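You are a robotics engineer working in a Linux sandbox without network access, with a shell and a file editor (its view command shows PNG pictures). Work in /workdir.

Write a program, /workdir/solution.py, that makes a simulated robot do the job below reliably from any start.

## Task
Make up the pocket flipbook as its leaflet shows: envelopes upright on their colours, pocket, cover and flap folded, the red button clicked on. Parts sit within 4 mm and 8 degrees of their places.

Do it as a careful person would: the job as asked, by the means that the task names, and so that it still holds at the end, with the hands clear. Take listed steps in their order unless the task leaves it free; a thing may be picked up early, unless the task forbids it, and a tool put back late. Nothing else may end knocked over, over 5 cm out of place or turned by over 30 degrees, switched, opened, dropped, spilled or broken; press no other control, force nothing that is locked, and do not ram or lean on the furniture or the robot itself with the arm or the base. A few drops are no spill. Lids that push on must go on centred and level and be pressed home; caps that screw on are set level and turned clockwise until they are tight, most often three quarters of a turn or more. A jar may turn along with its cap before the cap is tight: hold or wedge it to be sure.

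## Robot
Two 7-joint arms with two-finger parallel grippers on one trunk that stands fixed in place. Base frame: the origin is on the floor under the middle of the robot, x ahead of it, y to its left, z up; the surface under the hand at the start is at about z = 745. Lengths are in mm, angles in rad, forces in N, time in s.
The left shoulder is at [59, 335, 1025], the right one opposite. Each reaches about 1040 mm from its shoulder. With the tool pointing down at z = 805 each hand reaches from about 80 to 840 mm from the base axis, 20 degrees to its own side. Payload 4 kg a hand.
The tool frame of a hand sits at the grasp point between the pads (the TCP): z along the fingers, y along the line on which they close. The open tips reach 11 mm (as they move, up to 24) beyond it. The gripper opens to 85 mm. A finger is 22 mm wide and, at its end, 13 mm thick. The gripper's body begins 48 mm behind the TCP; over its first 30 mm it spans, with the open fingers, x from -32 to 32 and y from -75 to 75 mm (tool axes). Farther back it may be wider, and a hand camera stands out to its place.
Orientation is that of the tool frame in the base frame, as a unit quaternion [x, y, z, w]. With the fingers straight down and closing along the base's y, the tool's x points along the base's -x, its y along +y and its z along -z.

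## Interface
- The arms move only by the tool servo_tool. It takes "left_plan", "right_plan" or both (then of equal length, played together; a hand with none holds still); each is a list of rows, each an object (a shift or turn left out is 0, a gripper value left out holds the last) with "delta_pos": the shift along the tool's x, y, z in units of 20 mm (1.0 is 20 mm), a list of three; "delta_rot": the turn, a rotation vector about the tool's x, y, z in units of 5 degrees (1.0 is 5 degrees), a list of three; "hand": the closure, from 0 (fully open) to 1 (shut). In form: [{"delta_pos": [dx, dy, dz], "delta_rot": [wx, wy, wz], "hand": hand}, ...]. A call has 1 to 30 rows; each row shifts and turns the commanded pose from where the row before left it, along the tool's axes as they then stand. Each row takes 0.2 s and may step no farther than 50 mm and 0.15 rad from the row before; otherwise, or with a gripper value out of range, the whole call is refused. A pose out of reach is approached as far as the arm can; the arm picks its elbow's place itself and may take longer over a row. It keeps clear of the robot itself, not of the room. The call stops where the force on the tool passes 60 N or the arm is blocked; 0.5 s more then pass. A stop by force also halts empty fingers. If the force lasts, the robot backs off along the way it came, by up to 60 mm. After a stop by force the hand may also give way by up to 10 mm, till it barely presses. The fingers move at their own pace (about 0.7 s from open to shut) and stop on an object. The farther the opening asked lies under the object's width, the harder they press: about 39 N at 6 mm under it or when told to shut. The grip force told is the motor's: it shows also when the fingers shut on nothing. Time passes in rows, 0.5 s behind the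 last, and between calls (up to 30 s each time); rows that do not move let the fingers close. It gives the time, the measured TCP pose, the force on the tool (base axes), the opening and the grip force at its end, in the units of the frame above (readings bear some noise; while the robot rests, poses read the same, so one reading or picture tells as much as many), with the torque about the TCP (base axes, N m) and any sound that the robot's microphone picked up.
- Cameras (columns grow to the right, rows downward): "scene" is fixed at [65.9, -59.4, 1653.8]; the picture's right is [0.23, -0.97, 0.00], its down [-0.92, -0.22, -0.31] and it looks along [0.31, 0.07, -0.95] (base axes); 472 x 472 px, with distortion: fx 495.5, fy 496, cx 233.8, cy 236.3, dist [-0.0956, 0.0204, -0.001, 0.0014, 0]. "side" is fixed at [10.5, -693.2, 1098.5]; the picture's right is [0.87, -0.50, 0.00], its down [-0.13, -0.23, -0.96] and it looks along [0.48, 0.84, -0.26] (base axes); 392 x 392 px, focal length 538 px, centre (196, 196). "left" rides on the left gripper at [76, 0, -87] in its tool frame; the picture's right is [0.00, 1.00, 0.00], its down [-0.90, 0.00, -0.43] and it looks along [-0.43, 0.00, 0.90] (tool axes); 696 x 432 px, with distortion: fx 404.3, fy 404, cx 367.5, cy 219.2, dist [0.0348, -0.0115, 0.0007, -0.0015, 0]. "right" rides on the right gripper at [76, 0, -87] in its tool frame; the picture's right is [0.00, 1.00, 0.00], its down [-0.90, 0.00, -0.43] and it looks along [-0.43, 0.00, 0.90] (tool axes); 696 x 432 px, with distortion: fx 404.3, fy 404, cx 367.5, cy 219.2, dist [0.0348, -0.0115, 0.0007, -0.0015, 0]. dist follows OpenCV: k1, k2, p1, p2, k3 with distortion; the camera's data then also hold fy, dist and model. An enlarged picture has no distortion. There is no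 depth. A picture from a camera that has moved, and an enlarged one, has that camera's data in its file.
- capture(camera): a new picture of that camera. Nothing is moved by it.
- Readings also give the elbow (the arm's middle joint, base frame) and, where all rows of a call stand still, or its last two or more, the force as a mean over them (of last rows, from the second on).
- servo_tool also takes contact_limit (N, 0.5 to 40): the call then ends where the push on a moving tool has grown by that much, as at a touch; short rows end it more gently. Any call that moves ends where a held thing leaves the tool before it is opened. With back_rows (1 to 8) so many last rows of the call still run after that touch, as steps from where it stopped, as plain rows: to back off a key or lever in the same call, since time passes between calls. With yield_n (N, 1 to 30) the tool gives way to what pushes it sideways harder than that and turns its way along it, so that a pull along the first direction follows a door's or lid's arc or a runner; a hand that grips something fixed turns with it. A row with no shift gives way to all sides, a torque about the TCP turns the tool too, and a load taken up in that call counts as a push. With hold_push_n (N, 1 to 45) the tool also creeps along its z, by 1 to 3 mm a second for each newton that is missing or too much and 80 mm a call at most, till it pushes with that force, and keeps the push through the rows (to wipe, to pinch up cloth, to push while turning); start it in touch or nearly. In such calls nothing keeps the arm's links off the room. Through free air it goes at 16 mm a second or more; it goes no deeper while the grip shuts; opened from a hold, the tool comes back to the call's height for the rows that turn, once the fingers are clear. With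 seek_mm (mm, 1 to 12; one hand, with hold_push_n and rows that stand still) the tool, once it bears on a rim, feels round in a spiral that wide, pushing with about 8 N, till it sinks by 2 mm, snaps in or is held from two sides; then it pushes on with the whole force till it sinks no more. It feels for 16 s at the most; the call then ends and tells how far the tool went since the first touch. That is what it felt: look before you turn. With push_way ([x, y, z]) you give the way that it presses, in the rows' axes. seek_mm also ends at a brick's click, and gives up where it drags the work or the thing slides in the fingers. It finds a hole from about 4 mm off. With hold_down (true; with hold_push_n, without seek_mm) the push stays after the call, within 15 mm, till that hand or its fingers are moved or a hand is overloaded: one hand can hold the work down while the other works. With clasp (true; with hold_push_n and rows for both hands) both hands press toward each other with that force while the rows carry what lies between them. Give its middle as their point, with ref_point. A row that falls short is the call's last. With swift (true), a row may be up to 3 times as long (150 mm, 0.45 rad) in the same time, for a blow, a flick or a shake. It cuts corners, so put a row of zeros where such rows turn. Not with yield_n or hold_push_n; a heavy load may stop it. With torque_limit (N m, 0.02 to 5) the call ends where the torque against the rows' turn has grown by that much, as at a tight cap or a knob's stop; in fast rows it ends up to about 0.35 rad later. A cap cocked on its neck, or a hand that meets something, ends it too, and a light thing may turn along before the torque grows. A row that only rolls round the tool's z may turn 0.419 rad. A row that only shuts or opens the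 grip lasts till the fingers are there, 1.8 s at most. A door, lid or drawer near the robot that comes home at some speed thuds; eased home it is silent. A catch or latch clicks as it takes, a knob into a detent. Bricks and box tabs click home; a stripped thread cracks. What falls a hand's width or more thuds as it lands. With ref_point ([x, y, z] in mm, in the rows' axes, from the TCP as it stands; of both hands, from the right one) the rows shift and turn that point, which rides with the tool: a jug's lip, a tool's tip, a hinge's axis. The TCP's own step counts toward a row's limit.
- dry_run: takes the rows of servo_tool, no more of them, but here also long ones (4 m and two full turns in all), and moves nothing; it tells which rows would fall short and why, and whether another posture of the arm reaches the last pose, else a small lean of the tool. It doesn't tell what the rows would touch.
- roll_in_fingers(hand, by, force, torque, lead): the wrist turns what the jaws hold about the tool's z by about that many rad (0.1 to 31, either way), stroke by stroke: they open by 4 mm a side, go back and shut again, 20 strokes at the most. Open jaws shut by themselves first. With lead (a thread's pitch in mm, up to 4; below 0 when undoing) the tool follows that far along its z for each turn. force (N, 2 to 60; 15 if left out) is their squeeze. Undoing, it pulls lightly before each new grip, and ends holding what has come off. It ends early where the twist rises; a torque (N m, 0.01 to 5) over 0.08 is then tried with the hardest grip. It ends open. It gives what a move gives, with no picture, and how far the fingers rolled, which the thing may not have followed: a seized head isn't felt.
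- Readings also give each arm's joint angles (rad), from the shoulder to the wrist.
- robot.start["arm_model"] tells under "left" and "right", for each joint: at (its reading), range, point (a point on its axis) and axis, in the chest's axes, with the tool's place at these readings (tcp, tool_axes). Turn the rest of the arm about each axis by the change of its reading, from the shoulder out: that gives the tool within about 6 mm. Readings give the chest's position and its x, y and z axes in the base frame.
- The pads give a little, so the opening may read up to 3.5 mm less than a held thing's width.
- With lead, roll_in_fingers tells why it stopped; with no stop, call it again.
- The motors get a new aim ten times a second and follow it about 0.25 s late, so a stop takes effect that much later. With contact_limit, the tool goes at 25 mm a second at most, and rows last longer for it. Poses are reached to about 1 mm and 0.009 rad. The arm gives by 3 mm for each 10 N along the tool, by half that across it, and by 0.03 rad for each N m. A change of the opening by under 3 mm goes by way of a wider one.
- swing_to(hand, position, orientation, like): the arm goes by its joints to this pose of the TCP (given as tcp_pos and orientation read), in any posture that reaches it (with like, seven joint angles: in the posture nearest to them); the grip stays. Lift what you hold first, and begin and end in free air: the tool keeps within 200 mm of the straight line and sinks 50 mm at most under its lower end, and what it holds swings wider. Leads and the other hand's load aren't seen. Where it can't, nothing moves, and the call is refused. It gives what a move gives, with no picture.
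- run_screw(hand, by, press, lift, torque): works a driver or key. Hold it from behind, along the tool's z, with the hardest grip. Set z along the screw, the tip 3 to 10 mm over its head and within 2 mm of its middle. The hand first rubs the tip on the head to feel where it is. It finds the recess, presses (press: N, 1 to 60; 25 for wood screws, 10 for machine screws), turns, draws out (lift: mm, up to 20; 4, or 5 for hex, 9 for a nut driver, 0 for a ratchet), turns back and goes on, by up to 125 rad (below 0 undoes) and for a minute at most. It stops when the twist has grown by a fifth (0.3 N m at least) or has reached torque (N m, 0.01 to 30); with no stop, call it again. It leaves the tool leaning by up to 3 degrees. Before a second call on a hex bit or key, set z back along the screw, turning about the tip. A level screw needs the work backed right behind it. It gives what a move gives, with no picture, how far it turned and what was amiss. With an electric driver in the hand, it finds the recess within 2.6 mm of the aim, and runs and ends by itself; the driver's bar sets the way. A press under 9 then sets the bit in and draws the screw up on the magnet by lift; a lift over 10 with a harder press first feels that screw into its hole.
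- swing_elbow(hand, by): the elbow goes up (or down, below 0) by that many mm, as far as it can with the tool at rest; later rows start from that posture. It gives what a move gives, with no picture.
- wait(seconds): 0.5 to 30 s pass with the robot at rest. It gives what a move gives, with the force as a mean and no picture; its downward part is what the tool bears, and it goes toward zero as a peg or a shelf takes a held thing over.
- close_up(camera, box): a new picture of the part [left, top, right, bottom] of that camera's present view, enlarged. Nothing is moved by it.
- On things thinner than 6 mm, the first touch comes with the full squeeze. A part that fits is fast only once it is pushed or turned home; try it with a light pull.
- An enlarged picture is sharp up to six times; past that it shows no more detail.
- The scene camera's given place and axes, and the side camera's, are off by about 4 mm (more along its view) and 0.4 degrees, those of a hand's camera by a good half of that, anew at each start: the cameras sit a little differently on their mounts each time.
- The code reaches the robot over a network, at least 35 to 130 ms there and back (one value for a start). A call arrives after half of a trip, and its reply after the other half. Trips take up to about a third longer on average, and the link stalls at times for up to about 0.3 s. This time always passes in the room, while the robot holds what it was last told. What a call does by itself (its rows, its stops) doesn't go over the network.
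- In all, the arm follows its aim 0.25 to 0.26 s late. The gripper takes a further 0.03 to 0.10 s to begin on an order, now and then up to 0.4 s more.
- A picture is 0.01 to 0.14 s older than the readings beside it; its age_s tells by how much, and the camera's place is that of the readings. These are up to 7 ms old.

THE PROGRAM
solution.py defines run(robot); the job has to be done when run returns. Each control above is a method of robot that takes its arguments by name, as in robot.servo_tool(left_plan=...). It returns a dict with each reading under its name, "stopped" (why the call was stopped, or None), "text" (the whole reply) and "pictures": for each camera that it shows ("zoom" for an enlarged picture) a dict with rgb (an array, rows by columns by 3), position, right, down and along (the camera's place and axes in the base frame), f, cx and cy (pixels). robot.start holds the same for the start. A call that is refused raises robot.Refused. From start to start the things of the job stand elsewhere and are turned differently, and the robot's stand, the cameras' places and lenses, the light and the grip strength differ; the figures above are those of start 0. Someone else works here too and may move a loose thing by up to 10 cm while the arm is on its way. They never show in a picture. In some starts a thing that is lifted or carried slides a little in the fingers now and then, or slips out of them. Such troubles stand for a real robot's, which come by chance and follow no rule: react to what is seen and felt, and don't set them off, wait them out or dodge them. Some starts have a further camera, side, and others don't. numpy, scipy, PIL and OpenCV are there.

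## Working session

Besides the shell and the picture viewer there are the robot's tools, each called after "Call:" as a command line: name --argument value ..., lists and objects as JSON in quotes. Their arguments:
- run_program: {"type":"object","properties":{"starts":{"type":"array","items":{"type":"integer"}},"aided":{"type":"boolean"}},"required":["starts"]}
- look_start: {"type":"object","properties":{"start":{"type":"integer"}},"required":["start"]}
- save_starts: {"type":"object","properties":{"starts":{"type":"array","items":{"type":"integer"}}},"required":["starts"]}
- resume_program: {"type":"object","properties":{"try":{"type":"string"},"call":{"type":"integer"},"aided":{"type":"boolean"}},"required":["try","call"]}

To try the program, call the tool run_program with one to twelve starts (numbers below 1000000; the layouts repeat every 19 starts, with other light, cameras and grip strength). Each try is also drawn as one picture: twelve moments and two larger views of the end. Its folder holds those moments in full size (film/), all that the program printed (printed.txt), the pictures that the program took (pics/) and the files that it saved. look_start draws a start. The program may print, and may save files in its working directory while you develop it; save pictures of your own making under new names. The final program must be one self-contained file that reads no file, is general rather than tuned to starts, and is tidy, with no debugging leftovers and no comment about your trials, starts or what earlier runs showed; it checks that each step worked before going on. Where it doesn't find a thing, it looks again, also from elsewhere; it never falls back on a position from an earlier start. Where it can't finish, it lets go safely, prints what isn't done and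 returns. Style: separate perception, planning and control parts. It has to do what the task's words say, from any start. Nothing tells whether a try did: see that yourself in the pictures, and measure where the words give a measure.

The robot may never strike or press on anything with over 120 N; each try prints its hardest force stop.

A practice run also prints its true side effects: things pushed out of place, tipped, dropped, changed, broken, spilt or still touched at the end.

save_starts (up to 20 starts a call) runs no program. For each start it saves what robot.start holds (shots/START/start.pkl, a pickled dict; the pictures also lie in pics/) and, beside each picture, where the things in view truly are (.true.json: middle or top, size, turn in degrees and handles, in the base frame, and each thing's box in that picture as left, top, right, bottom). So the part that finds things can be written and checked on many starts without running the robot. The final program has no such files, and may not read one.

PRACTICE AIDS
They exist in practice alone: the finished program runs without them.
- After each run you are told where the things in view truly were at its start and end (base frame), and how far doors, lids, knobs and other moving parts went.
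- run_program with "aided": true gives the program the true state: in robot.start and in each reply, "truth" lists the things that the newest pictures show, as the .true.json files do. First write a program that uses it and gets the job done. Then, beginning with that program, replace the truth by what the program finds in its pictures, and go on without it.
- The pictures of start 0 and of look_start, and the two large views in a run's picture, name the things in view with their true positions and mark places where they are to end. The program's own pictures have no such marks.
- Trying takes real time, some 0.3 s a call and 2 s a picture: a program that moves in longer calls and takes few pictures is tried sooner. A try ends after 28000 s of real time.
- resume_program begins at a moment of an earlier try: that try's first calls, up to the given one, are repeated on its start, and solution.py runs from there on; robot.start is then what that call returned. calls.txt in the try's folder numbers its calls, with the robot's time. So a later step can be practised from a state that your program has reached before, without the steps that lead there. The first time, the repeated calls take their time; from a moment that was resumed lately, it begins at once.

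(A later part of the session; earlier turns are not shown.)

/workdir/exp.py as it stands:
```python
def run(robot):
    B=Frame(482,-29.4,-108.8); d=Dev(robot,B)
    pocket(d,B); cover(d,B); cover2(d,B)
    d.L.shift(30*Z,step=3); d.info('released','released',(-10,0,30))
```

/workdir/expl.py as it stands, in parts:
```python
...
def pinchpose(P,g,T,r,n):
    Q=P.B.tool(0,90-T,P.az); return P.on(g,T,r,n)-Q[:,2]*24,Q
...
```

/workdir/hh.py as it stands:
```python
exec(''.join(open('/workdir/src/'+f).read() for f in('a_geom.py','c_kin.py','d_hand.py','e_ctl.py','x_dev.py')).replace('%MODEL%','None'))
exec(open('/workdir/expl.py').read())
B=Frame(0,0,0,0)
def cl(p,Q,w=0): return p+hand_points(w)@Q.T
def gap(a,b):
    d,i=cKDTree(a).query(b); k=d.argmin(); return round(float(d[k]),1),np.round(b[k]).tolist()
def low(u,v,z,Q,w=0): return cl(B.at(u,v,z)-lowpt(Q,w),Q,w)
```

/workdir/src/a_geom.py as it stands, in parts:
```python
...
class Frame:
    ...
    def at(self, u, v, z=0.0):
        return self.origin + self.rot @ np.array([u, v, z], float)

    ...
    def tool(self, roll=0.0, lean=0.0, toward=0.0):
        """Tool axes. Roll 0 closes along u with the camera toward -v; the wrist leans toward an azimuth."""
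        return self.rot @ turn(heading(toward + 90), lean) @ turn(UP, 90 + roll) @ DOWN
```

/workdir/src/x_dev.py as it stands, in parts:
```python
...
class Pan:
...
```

View /workdir/view/a.png

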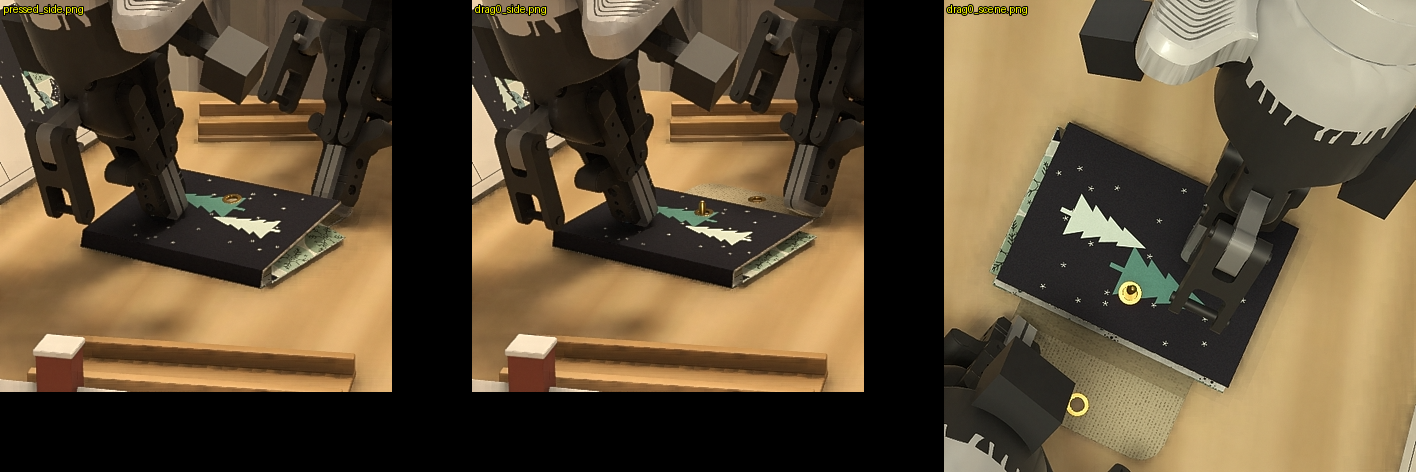

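```bash
cd /workdir
python3 - <<'EOF'
exec(open('/workdir/hh.py').read())
for roll,lean,az,u,v in((0,25,180,-10,26),(0,25,180,-10,40),(-20,25,180,-10,36),(-30,25,180,-10,30),(0,32,180,-10,30),(0,32,180,-10,40),(-15,32,180,-10,34)):
    QL=B.tool(roll,lean,az); l=low(u,v,10,QL); print(roll,lean,az,u,v,'low',np.round(l[np.linalg.norm(l-[u,v,10],axis=1)>50][:,2].min()),end=' ')
    for vr in (-20,-30):
        P=Pan(B,0,43,10.8,36,(0,vr,0))
        print(vr,[gap(l,cl(*pinchpose(P,g,T,13,0),w))[0] for g,T,w in((10,85,44),(100,98,2),(100,104,2))],gap(l,low(30,vr,12,B.tool(0,30,0)))[0],end=' ')
    print()
print('button')
b=cl(B.at(20,0,14+24),B.tool(),18)
for roll,lean,az,u,v in((0,30,0,30,-28),(0,30,0,30,-36),(0,33,-20,30,-32),(0,33,-35,30,-32),(-20,33,-20,30,-32),(20,33,-20,30,-32),(75,32,0,30,-32),(75,35,-20,30,-30),(30,33,-30,30,-30),(45,33,-30,30,-30)):
    Q=B.tool(roll,lean,az); r=low(u,v,12,Q); print(roll,lean,az,u,v,gap(b,r),[gap(cl(B.at(20,0,38),B.tool(k),18),r)[0] for k in(-45,-30,-15,15,30)],'low',np.round(r[np.linalg.norm(r-[u,v,10],axis=1)>50][:,2].min()))
EOF
```

```text
0 25 180 -10 26 low 33.0 -20 [13.0, 2.0, 0.8] 13.1 -30 [16.1, 2.3, 1.1] 23.0 
0 25 180 -10 40 low 33.0 -20 [16.1, 0.7, 0.7] 26.3 -30 [16.1, 1.0, 1.1] 26.3 
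-20 25 180 -10 36 low 34.0 -20 [4.0, 0.9, 0.8] 4.3 -30 [13.7, 1.7, 1.6] 13.8 
-30 25 180 -10 30 low 35.0 -20 [0.6, 0.7, 0.9] 0.7 -30 [1.1, 1.0, 0.1] 2.0 
0 32 180 -10 30 low 22.0 -20 [17.1, 2.4, 1.5] 17.1 -30 [24.6, 0.9, 1.0] 27.0 
0 32 180 -10 40 low 22.0 -20 [24.6, 0.9, 1.0] 27.0 -30 [24.7, 1.2, 1.2] 34.6 
-15 32 180 -10 34 low 22.0 -20 [8.5, 1.9, 0.9] 8.2 -30 [18.3, 2.3, 0.3] 18.2 
button
0 30 0 30 -28 (0.6, [20.0, -35.0, 148.0]) [0.5, 0.6, 1.1, 0.6, 0.5] low 27.0
0 30 0 30 -36 (1.2, [20.0, -36.0, 148.0]) [0.3, 0.5, 0.6, 1.0, 0.8] low 27.0
0 33 -20 30 -32 (0.8, [82.0, 7.0, 133.0]) [0.6, 0.6, 0.4, 1.0, 1.1] low 24.0
0 33 -35 30 -32 (0.8, [36.0, -74.0, 120.0]) [0.3, 0.5, 0.6, 0.6, 1.4] low 27.0
-20 33 -20 30 -32 (0.9, [35.0, -18.0, 72.0]) [0.3, 0.6, 0.4, 0.5, 0.3] low 22.0
20 33 -20 30 -32 (0.9, [55.0, -14.0, 47.0]) [0.3, 0.4, 0.4, 0.9, 1.7] low 29.0
75 32 0 30 -32 (0.7, [35.0, -0.0, 48.0]) [0.4, 0.6, 0.6, 0.6, 1.0] low 42.0
75 35 -20 30 -30 (0.7, [61.0, -15.0, 70.0]) [0.1, 0.4, 0.6, 0.8, 0.6] low 37.0
30 33 -30 30 -30 (1.2, [36.0, -66.0, 135.0]) [0.5, 0.6, 0.9, 0.8, 1.3] low 38.0
45 33 -30 30 -30 (1.0, [94.0, 3.0, 84.0]) [0.3, 0.7, 0.5, 1.5, 0.9] low 42.0
```

```bash
cd /workdir; ls; ls runs | tail -10; wc -l src/*.py expl.py exp.py
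```

```text
coll.py
d1.py
exp.py
exp_a.py
expl.py
hh.py
kin.py
lay.json
layouts.py
lib0.py
lib1.py
mk.sh
mkx.py
mont.py
pics
rectify.py
runs
shots
solution.py
src
start0
t1.py
t2.py
t3.py
view
027_start12
028_start12
029_start12
030_start12
031_start12
032_start12
033_start12
034_start12
035_start12
036_start12
   50 src/a_geom.py
   61 src/c_kin.py
   31 src/d_hand.py
  117 src/e_ctl.py
   83 src/x_dev.py
   59 expl.py
    4 exp.py
  405 total
```

```bash
cd /workdir; cat src/a_geom.py src/c_kin.py src/d_hand.py src/e_ctl.py
```

```text
import numpy as np
import cv2
from functools import lru_cache
from scipy.spatial import cKDTree
from scipy.spatial.transform import Rotation

UP = np.array([0.0, 0.0, 1.0])
DOWN = np.diag([-1.0, 1.0, -1.0])
TABLE = 745.0
FULL_OPEN = 85.5
PAD = 6.35


def turn(axis, degrees):
    axis = np.asarray(axis, float)
    return Rotation.from_rotvec(axis / np.linalg.norm(axis) * np.radians(degrees)).as_matrix()


def heading(degrees):
    a = np.radians(degrees)
    return np.array([np.cos(a), np.sin(a), 0.0])


def wrap(degrees):
    return (degrees + 180.0) % 360.0 - 180.0


def tip_reach(width):
    """How far the fingertips stand out beyond the TCP at this opening."""
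    return float(np.interp(width, [0, 20, 43, 60, 73, 85], [24, 24, 22.1, 19, 15.3, 10.8]))


class Frame:
    """A frame on the table: u to the thing's right, v toward its top, z up."""

    def __init__(self, x, y, yaw, z=TABLE):
        self.origin = np.array([x, y, z], float)
        self.yaw = float(yaw)
        self.rot = turn(UP, yaw)
        self.u, self.v = self.rot[:, 0], self.rot[:, 1]

    def at(self, u, v, z=0.0):
        return self.origin + self.rot @ np.array([u, v, z], float)

    def local(self, point):
        return (np.asarray(point, float) - self.origin) @ self.rot

    def tool(self, roll=0.0, lean=0.0, toward=0.0):
        """Tool axes. Roll 0 closes along u with the camera toward -v; the wrist leans toward an azimuth."""
        return self.rot @ turn(heading(toward + 90), lean) @ turn(UP, 90 + roll) @ DOWN


class Kinematics:
    """One arm's joints: exact forward model, and postures from its ideal shoulder-elbow-wrist form."""

    def __init__(self, model, chest):
        self.at = np.array(model["at"])
        self.range = np.array(model["range"])
        self.points = np.array(model["point"]) + chest
        self.axes = np.array(model["axis"])
        self.axes /= np.linalg.norm(self.axes, axis=1)[:, None]
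        self.tcp = np.array(model["tcp"]) + chest
        self.rot = Rotation.from_matrix(np.array(model["tool_axes"]).T).as_matrix()
        tcp, self.rot_zero, points, axes = self.forward(np.zeros(7))
        self.signs = np.sign([axes[i][1 if i % 2 else 2] for i in range(7)])
        self.shoulder = np.array([points[0][0], points[0][1], points[1][2]])
        self.upper, self.fore, self.hand = np.diff([points[1][2], points[3][2], points[5][2], tcp[2]])
        self.outward = np.sign(self.shoulder[1])

    def forward(self, joints):
        rot, shift, points, axes = np.eye(3), np.zeros(3), [], []
        turns = Rotation.from_rotvec(self.axes * (joints - self.at)[:, None]).as_matrix()
        for axis, point, step in zip(self.axes, self.points, turns):
            points.append(rot @ point + shift)
            axes.append(rot @ axis)
            shift = shift + rot @ (point - step @ point)
            rot = rot @ step
        return rot @ self.tcp + shift, rot @ self.rot, np.array(points), np.array(axes)

    def posture(self, pos, rot, swivel):
        """Joint angles with the elbow swung outward from the top by `swivel` degrees, or None."""
        wrist = pos - self.hand * rot[:, 2]
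        span = np.linalg.norm(wrist - self.shoulder)
        bend = (span ** 2 - self.upper ** 2 - self.fore ** 2) / (2 * self.upper * self.fore)
        if abs(bend) >= 1:
            return None
        line = (wrist - self.shoulder) / span
        top = UP - line * line[2]
        top /= np.linalg.norm(top)
        angle = np.radians(swivel)
        out = np.cos(angle) * top + np.sin(angle) * self.outward * np.cross(top, line)
        along = (span ** 2 + self.upper ** 2 - self.fore ** 2) / (2 * span)
        elbow = self.shoulder + along * line + np.sqrt(self.upper ** 2 - along ** 2) * out
        upper, fore = (elbow - self.shoulder) / self.upper, (wrist - elbow) / self.fore
        hinge = np.cross(upper, fore)
        hinge /= np.linalg.norm(hinge)
        first = zyz(np.column_stack([np.cross(hinge, upper), hinge, upper]))
        last = zyz(np.array([np.cross(hinge, fore), hinge, fore]) @ rot @ self.rot_zero.T)
        return np.array([*first, np.arccos(bend), *last]) * self.signs

    def ease(self, joints):
        """The least distance (rad) of a posture from a joint's stop or from a singular joint."""
        if joints is None:
            return -1.0
        room = np.minimum(joints - self.range[:, 0], self.range[:, 1] - joints)
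        room[3] = min(3 * (self.range[3, 1] - joints[3]), joints[3] - 0.2)
        return float(min(room.min(), abs(joints[1]) - 0.05, abs(joints[5]) - 0.1))


def zyz(m):
    return np.arctan2(m[1, 2], m[0, 2]), np.arccos(np.clip(m[2, 2], -1, 1)), np.arctan2(m[2, 1], -m[2, 0])

def box_points(x, y, z, gap):
    grids = [np.linspace(a, b, int(abs(b - a) / gap) + 2) for a, b in (x, y, z)]
    points = np.stack(np.meshgrid(*grids, indexing="ij"), -1)
    shell = np.ones(points.shape[:3], bool)
    shell[1:-1, 1:-1, 1:-1] = False
    return points[shell]


def tube_points(radius, z, gap):
    angles = np.linspace(0, 2 * np.pi, int(2 * np.pi * radius / gap))
    return np.array([[radius * np.cos(a), radius * np.sin(a), k]
                     for a in angles for k in np.linspace(*z, int(abs(z[1] - z[0]) / gap) + 2)])


@lru_cache(None)
def hand_points(width):
    """Points on the skin of the gripper, its camera and the wrist, in the tool's axes."""
    tip, half = tip_reach(width), width / 2
    finger = np.vstack([
        box_points((-11, 11), (half, half + PAD), (tip - 38, tip), 4),
        box_points((-11, 11), (half + PAD, half + 13), (tip - 38, tip - 6.5), 4),
        box_points((-14.5, 14.5), (half, min(half + 33, 75)), (tip - 61, tip - 33), 7),
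        box_points((-19, 19), (0, half / 2 + 17), (-70, tip - 58), 8),
        box_points((-14, 14), (58, 75), (-70, -33), 7),
        box_points((-14, 14), (40, 70), (-95, -70), 8)])
    return np.vstack([
        finger, finger * [1, -1, 1], box_points((-19, 19), (-42, 42), (-100, -50), 10),
        tube_points(38, (-165, -98), 12), tube_points(42, (-260, -165), 14), tube_points(50, (-360, -260), 16),
        box_points((-55, -30), (-18, 18), (-122, -80), 10), box_points((65, 100), (-16, 16), (-118, -82), 9),
        box_points((35, 70), (-6, 6), (-125, -103), 10), box_points((35, 80), (-50, 50), (-163, -135), 12)])


class Failed(Exception):
    """A step could not be done."""


class Arm:
    """One arm: keeps the pose that was commanded and turns waypoints into rows."""

    def __init__(self, robot, name, readings):
        self.robot, self.name, self.readings = robot, name, readings
        self.model = Kinematics(robot.start["arm_model"][name], np.array(readings["chest position"]))
        self.short = False
        self.sync()

    @property
    def pos(self):
        return np.array(self.readings[self.name + "_tcp_pos"], float)

    @property
    def rot(self):
        return Rotation.from_quat(self.readings[self.name + "_orientation"]).as_matrix()

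    @property
    def force(self):
        return np.array(self.readings[self.name + "_ft_force"], float)

    @property
    def width(self):
        return float(self.readings[self.name + "_gripper_width"])

    @property
    def squeeze(self):
        return float(self.readings[self.name + "_finger_force"])

    @property
    def joints(self):
        return np.array(self.readings[self.name + "_joint angles"], float)

    def sync(self):
        self.aim, self.aim_rot = self.pos, self.rot

    def rows(self, way, step, turn_step):
        pos, rot, rows = self.aim, self.aim_rot, []
        for goal, goal_rot in way:
            spin = Rotation.from_matrix(rot.T @ goal_rot).as_rotvec()
            count = max(1, int(np.ceil(max(np.linalg.norm(goal - pos) / step, np.linalg.norm(spin) / turn_step))))
            for _ in range(count):
                rows.append({"delta_pos": (rot.T @ (goal - pos) / count / 20).tolist(),
                             "delta_rot": (np.degrees(spin / count) / 5).tolist()})
                rot = rot @ Rotation.from_rotvec(spin / count).as_matrix()
            pos = goal
        return rows

    def play(self, rows, **limits):
        """Run rows; True if a touch stopped them."""
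        self.short = False
        for first in range(0, len(rows), 30):
            reply = self.robot.servo_tool(**{self.name + "_plan": rows[first:first + 30]}, **limits)
            self.readings.update(reply)
            self.short = "out of reach" in reply["text"]
            if reply["stopped"] or self.short:
                self.sync()
                return bool(reply["stopped"])
        return False

    def follow(self, way, step=40.0, turn_step=0.12, width=None, rest=0, **limits):
        rows = self.rows(way, step, turn_step) + [{} for _ in range(rest)]
        if width is not None:
            rows[0]["hand"] = closure(width)
        self.aim, self.aim_rot = way[-1]
        return self.play(rows, **limits)

    def go(self, pos, rot=None, **options):
        return self.follow([(np.asarray(pos, float), self.aim_rot if rot is None else rot)], **options)

    def shift(self, by, **options):
        return self.go(self.aim + by, **options)

    def trim(self, pos, within=0.6):
        """In free air, take out the error with which the pose was reached."""
        for _ in range(3):
            error = pos - self.pos
            if np.linalg.norm(error) < within:
                return
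            self.shift(0.7 * error)

    def touch(self, by, limit, step=2.0):
        """Move in a line until something is felt; True if it was."""
        start, line = self.aim, by / np.linalg.norm(by)
        rot = self.aim_rot
        felt = self.shift(by, step=step, contact_limit=limit)
        if felt:
            self.aim, self.aim_rot = start + line * ((self.pos - start) @ line), rot
        return felt

    def press(self, force, way=-UP, along=(), step=3.0, lead=3, stay=False):
        """Push with a force while moving through the shifts `along`; with `stay` the push lasts after the call."""
        rot, start = self.aim_rot, self.aim
        rows = [{} for _ in range(lead)] + self.rows([(start + by, rot) for by in along], step, 1.0)
        end = start + along[-1] if len(along) else start
        self.play(rows, hold_push_n=force, push_way=(rot.T @ way).tolist(), **({"hold_down": True} if stay else {}))
        give = 0.15 + 0.15 * (rot[:, 2] @ way) ** 2
        self.aim, self.aim_rot = end + way * ((self.pos - end) @ way - give * (self.force @ way)), rot

    def grip(self, width):
        self.play([{"hand": closure(width)}, {}])

    def swing(self, pos, rot, joints):
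        self.readings.update(self.robot.swing_to(
            hand=self.name, position=pos.tolist(), orientation=Rotation.from_matrix(rot).as_quat().tolist(),
            like=joints.tolist()))
        self.aim, self.aim_rot = pos, rot


def closure(width):
    return float(np.clip(1 - width / FULL_OPEN, 0, 1))
```

```bash
cd /workdir; cat src/x_dev.py expl.py exp.py hh.py mkx.py
```

```text
# ---- experiment helpers
import pickle
from PIL import Image
np.set_printoptions(precision=1,suppress=True,linewidth=170)
Z=UP
MODEL=%MODEL%
def cs(a): return np.cos(np.radians(a)),np.sin(np.radians(a))
def proj(pic,P):
    d=np.atleast_2d(P)-pic['position']
    x=d@pic['right']/(d@pic['along']);y=d@pic['down']/(d@pic['along'])
    if 'dist' in pic:
        k1,k2,p1,p2,k3=pic['dist'];r2=x*x+y*y;k=1+k1*r2+k2*r2**2+k3*r2**3
        x,y=x*k+2*p1*x*y+p2*(r2+2*x*x),y*k+p1*(r2+2*y*y)+2*p2*x*y
    return np.c_[pic['cx']+pic['f']*x,pic['cy']+pic.get('fy',pic['f'])*y]
def save(pic,name):
    Image.fromarray(pic['rgb']).save(name+'.png')
    pickle.dump({k:v for k,v in pic.items() if k!='rgb'},open(name+'.pkl','wb'))
class Dev:
    def __init__(s,robot,B):
        s.r=robot; s.B=B; s.rd=dict(robot.start)
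        if 'arm_model' not in robot.start: robot.start['arm_model']=MODEL
        s.L=Arm(robot,'left',s.rd); s.R=Arm(robot,'right',s.rd); s.cams={}
    def cam(s,c):
        if c not in s.cams or c in('left','right'): s.cams[c]=s.r.capture(camera=c)['pictures'][c]
        return s.cams[c]
    def zoom(s,name,c,r=70,cam='side'):
        pic=s.cam(cam); H,W=pic['rgb'].shape[:2]
        u,v=proj(pic,c)[0]; r=r*pic['f']/np.linalg.norm(c-pic['position'])
        o=s.r.close_up(camera=cam,box=[int(b) for b in np.clip([u-r,v-r,u+r,v+r],0,[W,H,W,H])])
        if name: save(o['pictures']['zoom'],name)
        return o
    def info(s,tag,pic=None,c=(-20,-10,25),r=110,cams=('side','scene')):
        T=[]
        for cam in cams: T+=s.zoom(pic and pic+'_'+cam,s.B.at(*c),r,cam).get('truth',[])
        d={t['name'].split()[-1]:t['now'] for t in T if 'now' in t}
        bk=[(s.B.local(t['centre'])[:2],t['yaw'],t['tilt']) for t in T if t['name']=='scored flipbook']
        print(tag,' '.join(f'{k[0]}{d[k]:.0f}' for k in ('gusset','pocket','spine','cover','wing','flap') if k in d),*(bk[0] if bk else ()),'FL',np.round(s.L.force@s.B.rot),'FR',np.round(s.R.force@s.B.rot),flush=True)
        return T
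    def extra(s,tag=''):
        t=[e for e in s.rd['text'].split('chest axes')[1].split('\n')[1:] if 'changed by as much' not in e]
        if t or s.rd['stopped']: print('  >>',tag,s.rd['stopped'],t)
    def swing(s,a,poses,width=None):
        best=max(range(-20,81,10),key=lambda sw:min(a.model.ease(a.model.posture(p,R,sw)) for p,R in poses)-abs(sw-30)*0.002)
        p,R=poses[0]; q=a.model.posture(p,R,best)
        print('swing',a.name,best,round(min(a.model.ease(a.model.posture(p,R,best)) for p,R in poses),2),np.round(q,2).tolist())
        if a.pos[2]<860: a.go([*a.pos[:2],880],step=30)
        if width is not None: a.grip(width)
        a.swing(p,R,q)
    def park(s,a): s.swing(a,[(np.array([400,330*a.model.outward,950]),turn(Z,-60*-a.model.outward)@DOWN)])
    def hold(s,a,u,v,z,R,w=0,f=4):
        off=lowpt(R,w); B=s.B
        s.swing(a,[(B.at(u,v,z+100)-off,R),(B.at(u,v,z)-off,R)],w)
        a.go(B.at(u,v,z+8)-off,R,step=20)
        a.go(B.at(u,v,z-6)-off,R,step=2,contact_limit=2); print('hold',B.local(a.pos+off))
        push(a,f,stay=True)
def fork(R,w,toward):
    return R@np.array([0,np.sign(R[:,1]@toward)*w/2,tip_reach(w)])
def lowpt(R,w):
    c=[R@np.array([x,sg*y,tip_reach(w)]) for x in(-8,8) for y in (w/2,w/2+6.35) for sg in(1,-1)]
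    z=min(q[2] for q in c); return np.mean([q for q in c if q[2]<z+0.3],0)
def push(a,f,by=(0,0,0),n=4,stay=False,**kw):
    rows=[{'delta_pos':(a.aim_rot.T@np.array(by,float)/n/20).tolist()} for _ in range(n)]
    if stay: kw['hold_down']=True
    a.play(rows,hold_push_n=f,push_way=(a.aim_rot.T@-Z).tolist(),**kw); a.sync(); a.aim=a.aim-0.27*f*Z

class Pan:
    def __init__(s,B,az,H,S,Lp,side): s.B=B; s.az=az; s.out=B.rot@heading(az); s.H=H; s.S=S; s.L=Lp; s.side=B.rot@np.array(side,float)
    def on(s,g,T,r,n=-0.5):
        c1,s1=cs(g); c,sn=cs(T)
        return s.B.origin+s.side+s.out*(s.H+s.S*c1+r*c-n*sn)+Z*(0.5+s.S*s1+r*sn+n*c)
    def edge(s,T,lap,g=0):
        return s.on(g,T,s.L)-lap*(s.out*cs(65)[0]+Z*cs(65)[1])
def shut_at(a,P,Q,w0,out):
    rows=[]
    for w in np.linspace(w0,0,int(w0/7)+1)[1:]:
        way=[(P-fork(Q,w,out) if w else P-Q[:,2]*24,Q)]; r=a.rows(way,40,1); r[0]['hand']=closure(w); rows+=r; a.aim=way[0][0]
    a.play(rows+[{}])
def both(d,wl,wr):
    rl=sum([d.L.rows([w],1e3,10) if not setattr(d.L,'nx',w) and False else one(d.L,w) for w in wl],[]); rr=sum([one(d.R,w) for w in wr],[])
    d.rd.update(d.r.servo_tool(left_plan=rl,right_plan=rr))
def one(a,w):
    r=a.rows([w],1e3,10); a.aim,a.aim_rot=w; return r
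def hold_book(d,B):
    L=d.L; Q=B.tool(0,25,180); off=lowpt(Q,0)
    d.swing(L,[(B.at(-4,35,100)-off,Q),(B.at(-4,35,0)-off,Q)],0)
    L.go(B.at(-4,35,12)-off,step=20); L.touch(-16*Z,2); L.press(22,stay=True); print('hold',B.local(L.pos+off))
def pocket(d,B):
    L,R=d.L,d.R
    hold_book(d,B)
    P=Pan(B,-90,60,4.7,36,(33,0,0))
    Q=B.tool(75,32,0); off=lowpt(Q,0); lead=off+13.5*B.v
    d.swing(R,[(B.at(33,-106,100)-lead,Q),(B.at(33,-106,3)-lead,Q),(B.at(45,-34,3)-lead,Q)],0)
    R.go(B.at(33,-106,12)-lead,Q,step=20); R.go(B.at(33,-106,4)-lead,step=4)
    print(R.touch(14*B.v,2,1),B.local(R.pos+lead))
    R.press(2.5,B.v,[P.on(0,t,36)-P.on(0,20,36) for t in (30,40,50)],step=3,lead=2); print(B.local(R.pos+lead),B.local(R.aim+lead)); d.info('lift','plift')
    R.follow([(P.on(10,t,r)-5*B.u*(t>100)-lead,Q) for t,r in((90,18),(105,22),(120,26),(135,30),(150,35),(164,39))],step=5); d.info('swept')
    R.touch(-14*Z,3); R.press(25,stay=True); print(B.local(R.pos+off)); d.info('press')
    L.shift(10*Z,step=2); L.shift(60*Z-30*B.u,step=15)
def scoop(d,a,P,T0,lam=8,w=64,V=(-20,0,40),Tend=74):
    B=d.B; Q=B.tool(0,lam,P.az); off=fork(Q,w,P.out)
    e=P.on(0,T0,P.L); s=e+6*P.out; s[2]=TABLE
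    d.swing(a,[(s+110*Z-off,Q),(s-off,Q),(B.at(0,0,10)+P.side-off,Q)],w)
    a.go(s+8*Z-off,Q,step=20); a.touch(-14*Z,1.5); print('table',B.local(a.pos+off))
    a.press(1.5,-Z,[-(10+0.14*(e[2]-TABLE))*P.out],step=2,lead=0); print('edge',B.local(a.pos+off),a.force@B.rot); d.info('edge',None,V)
    a.press(2.5,-P.out,[P.on(0,t,P.L)-e for t in np.linspace(T0,Tend,9)[1:]],step=P.L/14,lead=1); p=a.pos+off; print(B.local(p),np.linalg.norm(p-P.on(0,0,0))); d.info('lift','lift',V)
def pinchpose(P,g,T,r,n):
    Q=P.B.tool(0,90-T,P.az); return P.on(g,T,r,n)-Q[:,2]*24,Q
def cover(d,B):
    L,R=d.L,d.R
    P=Pan(B,180,43,8.7,83,(0,30,0)); V=(-20,0,40)
    scoop(d,L,P,3.7)
    w=50; Q=B.tool(0,25,180); off=fork(Q,w,P.out)
    L.shift(10*(P.on(0,70,1)-P.on(0,70,0)),step=4)
    L.follow([(P.on(0,55,102)-off,Q),(P.on(0,30,100)-off,Q),(P.on(0,6,92)-off,Q)],step=15,width=w); d.info('dropped',None,V)
    print(L.follow([(P.on(0,t,r)-off,Q) for t,r in ((10,72),(25,66),(40,62),(52,58))]+[pinchpose(P,10,86,50,1.6)],step=5,contact_limit=5)); d.info('ready',None,V); L.grip(0); print(L.width,L.squeeze); d.info('pinched',None,V); assert L.width>3
    for seg in ([(30,94),(55,99)],[(85,100),(108,100)]):
        L.follow([pinchpose(P,*s,50,1.6) for s in seg],step=3,rest=2); d.info(f'stand {seg[-1]}',None,V)
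    L.follow([pinchpose(P,58,98,50,1.6)],step=3)
    QR=B.tool(75,32,0); oR=lowpt(QR,0)
    R.shift(12*Z,step=3); R.go(B.at(50,-40,12)-oR,step=4); d.info('hop',None,V)
    R.touch(-17*Z,3); R.press(14,stay=True); print(B.local(R.pos+oR)); d.info('hopped',None,V)
    L.grip(40); d.info('open',None,V)
def cover2(d,B):
    L,R=d.L,d.R
    P=Pan(B,180,43,8.7,83,(0,26,0)); V=(-10,0,30)
    QR=B.tool(75,32,0); oR=lowpt(QR,0)
    Q=B.tool(0,25,180); off=Q@np.array([0,np.sign(Q[:,1]@B.u)*6.35,24])
    L.shift(46*(-L.rot[:,2]),step=10)
    L.follow([(P.on(50,80,103)-off,Q)],step=15,width=0)
    L.follow([(P.on(50,55,100)-off,Q),(P.on(50,52,70)-off,Q),(P.on(50,70,60)-off,Q),(P.on(55,90,60)-off,Q)],step=12); d.info('behind',None,V)
    print(L.follow([(P.on(*s)-off,Q) for s in((62,105,60),(66,115,58),(72,125,55),(78,135,52),(84,145,48),(88,152,46),(92,158,45),(94,162,45))],step=5,contact_limit=2.5)); d.info('162','a162',V)
    R.shift(5*Z,step=2); R.follow([(B.at(u,v,z)-oR,QR) for u,v,z in ((56,-42,6),(66,-42,16),(72,-35,18))],step=4); d.info('off','off',V)
    R.touch(-22*Z,4,3); R.press(14,stay=True); d.info('flap held',None,V)
    lo=lowpt(Q,0)
    L.follow([(P.on(95,t,45)-off,Q) for t in (167,171,175,180,187)],step=2,contact_limit=3); L.aim_rot=Q; print('touch',B.local(L.pos+lo)); d.info('touch','touch',V)
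    search(d,L,lo,11.5,V)
def search(d,a,lo,seat,V,f=8):
    B=d.B; a.press(f); u0=B.local(a.pos+lo)[0]; print(B.local(a.pos+lo)); d.info('pressed','pressed',V)
    for k,goal in enumerate((-1.5,1.5,-3,3,-4.5,4.5)):
        if B.local(a.pos+lo)[2]<seat: break
        a.press(f,along=[(u0+goal-B.local(a.pos+lo)[0])*1.2*B.u],step=0.4,lead=1); print(goal,B.local(a.pos+lo)); d.info(f'drag{k}',f'drag{k}',V)
def run(robot):
    B=Frame(482,-29.4,-108.8); d=Dev(robot,B)
    pocket(d,B); cover(d,B); cover2(d,B)
    d.L.shift(30*Z,step=3); d.info('released','released',(-10,0,30))
exec(''.join(open('/workdir/src/'+f).read() for f in('a_geom.py','c_kin.py','d_hand.py','e_ctl.py','x_dev.py')).replace('%MODEL%','None'))
exec(open('/workdir/expl.py').read())
B=Frame(0,0,0,0)
def cl(p,Q,w=0): return p+hand_points(w)@Q.T
def gap(a,b):
    d,i=cKDTree(a).query(b); k=d.argmin(); return round(float(d[k]),1),np.round(b[k]).tolist()
def low(u,v,z,Q,w=0): return cl(B.at(u,v,z)-lowpt(Q,w),Q,w)
import pickle
m=pickle.load(open('shots/12/start.pkl','rb'))['arm_model']
src=''.join(open('src/'+f).read() for f in('a_geom.py','c_kin.py','d_hand.py','e_ctl.py','x_dev.py')).replace('%MODEL%',repr(m))
open('solution.py','w').write(src+open('expl.py').read()+open('exp.py').read())
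```

```bash
cd /workdir; ls runs/036_start12 runs/036_start12/* | head -80; tail -30 runs/036_start12/printed.txt; tail -20 runs/036_start12/calls.txt; ls view | tail -30
```

```text
runs/036_start12/a162_scene.pkl
runs/036_start12/a162_scene.png
runs/036_start12/a162_side.pkl
runs/036_start12/a162_side.png
runs/036_start12/calls.txt
runs/036_start12/drag0_scene.pkl
runs/036_start12/drag0_scene.png
runs/036_start12/drag0_side.pkl
runs/036_start12/drag0_side.png
runs/036_start12/film.png
runs/036_start12/lift_scene.pkl
runs/036_start12/lift_scene.png
runs/036_start12/lift_side.pkl
runs/036_start12/lift_side.png
runs/036_start12/off_scene.pkl
runs/036_start12/off_scene.png
runs/036_start12/off_side.pkl
runs/036_start12/off_side.png
runs/036_start12/plift_scene.pkl
runs/036_start12/plift_scene.png
runs/036_start12/plift_side.pkl
runs/036_start12/plift_side.png
runs/036_start12/pressed_scene.pkl
runs/036_start12/pressed_scene.png
runs/036_start12/pressed_side.pkl
runs/036_start12/pressed_side.png
runs/036_start12/printed.txt
runs/036_start12/released_scene.pkl
runs/036_start12/released_scene.png
runs/036_start12/released_side.pkl
runs/036_start12/released_side.png
runs/036_start12/solution.py
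runs/036_start12/touch_scene.pkl
runs/036_start12/touch_scene.png
runs/036_start12/touch_side.pkl
runs/036_start12/touch_side.png

runs/036_start12:
a162_scene.pkl
a162_scene.png
a162_side.pkl
a162_side.png
calls.txt
drag0_scene.pkl
drag0_scene.png
drag0_side.pkl
drag0_side.png
film
film.png
lift_scene.pkl
lift_scene.png
lift_side.pkl
lift_side.png
off_scene.pkl
off_scene.png
off_side.pkl
off_side.png
pics
plift_scene.pkl
plift_scene.png
plift_side.pkl
plift_side.png
pressed_scene.pkl
pressed_scene.png
pressed_side.pkl
pressed_side.png
printed.txt
released_scene.pkl
released_scene.png
released_side.pkl
released_side.png
solution.py
touch_scene.pkl
touch_scene.png
touch_side.pkl
touch_side.png

runs/036_start12/film:
00_105s.png
01_114s.png
press g40 p138 s0 c4 w0 f22 [0.6 0.2] -109.0 0 FL [-1. -4. 20.] FR [ 5.  2. 20.]
swing left 60 0.67 [-0.15, 1.05, -1.28, 1.38, 0.9, 1.32, 2.38]
table [-140.7   30.1    1.5]
edge [-132.9   29.4    0.8] [-5.8 -0.1  1.7]
edge g45 p135 s0 c4 w1 f22 [0.6 0.2] -109.0 0 FL [-6. -0.  2.] FR [ 8.  2. 26.]
[-67.2  29.1  75.8] 77.33526674329366
lift g45 p134 s16 c63 w1 f22 [-0.4 -0.1] -109.0 0 FL [-0. -0. -1.] FR [ 7.  1. 26.]
dropped g45 p134 s1 c21 w1 f22 [-0.4 -0.1] -109.0 0 FL [-1.  1. -1.] FR [ 6.  3. 26.]
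False
ready g45 p134 s12 c58 w1 f22 [-0.4 -0.1] -109.0 0 FL [-0.  0. -0.] FR [ 6.  2. 26.]
3.9 21.4
pinched g45 p134 s13 c74 w1 f22 [-0.4 -0.1] -109.0 0 FL [-0. -1. -0.] FR [ 5.  2. 26.]
stand (55, 99) g45 p134 s56 c44 w1 f22 [-0.4 -0.1] -109.0 0 FL [-1. -4. -1.] FR [ 5.  1. 27.]
stand (108, 100) g45 p134 s96 c6 w1 f22 [-0.4 -0.1] -109.0 0 FL [-3. -5.  2.] FR [ 6.  2. 27.]
hop g32 p131 s57 c41 w1 f22 [-0.1  2.1] -109.0 0 FL [-0. -0.  0.] FR [0. 1. 1.]
[ 50.  -39.2   1.4]
hopped g32 p137 s59 c39 w-0 f22 [-0.1  2.1] -109.0 0 FL [1. 0. 0.] FR [ 3. -1. 14.]
open g32 p137 s52 c34 w-1 f22 [-0.1  2.1] -109.0 0 FL [ 0. -0. -0.] FR [ 3. -1. 13.]
behind g32 p137 s57 c35 w-1 f22 [-0.1  2.1] -109.0 0 FL [ 0.  0. -1.] FR [ 3. -0. 13.]
False
162 g32 p137 s100 c64 w-0 f22 [-0.1  2.1] -109.0 0 FL [-1. -0.  1.] FR [ 3. -0. 15.]
off g28 p115 s101 c60 w-0 f22 [2.5 0.8] -108.0 0 FL [-0. -1.  1.] FR [0. 0. 0.]
flap held g28 p114 s102 c60 w-2 f2 [2.5 0.8] -108.0 0 FL [-1. -1.  0.] FR [ 3. -1. 15.]
touch [-9.9 25.3 14.9]
touch g31 p130 s107 c64 w-1 f1 [2.5 0.8] -108.0 0 FL [ 1. -1.  0.] FR [ 4. -1. 14.]
[-9.9 25.2 13.9]
pressed g31 p131 s106 c64 w0 f-0 [2.5 0.8] -108.0 0 FL [-1. -0.  8.] FR [ 4. -1. 14.]
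-1.5 [-12.1  25.2  10.9]
drag0 g35 p139 s100 c79 w-0 f0 [2.5 0.8] -108.0 0 FL [-1.  1.  4.] FR [ 3. -2. 15.]
released g25 p84 s86 c55 w-1 f1 [2.5 0.8] -108.0 0 FL [-0. -0.  0.] FR [ 4. -1. 15.]
146 195.1 s servo_tool
147 197.5 s servo_tool
148 197.6 s close_up
149 197.8 s close_up
150 199.8 s servo_tool
151 201.0 s servo_tool
152 201.1 s close_up
153 201.2 s close_up
154 203.1 s servo_tool
155 203.1 s close_up
156 203.4 s close_up
157 204.7 s servo_tool
158 204.8 s close_up
159 205.1 s close_up
160 207.1 s servo_tool
161 207.1 s close_up
162 207.4 s close_up
163 210.2 s servo_tool
164 210.3 s close_up
165 210.5 s close_up
a.png
b.png
```

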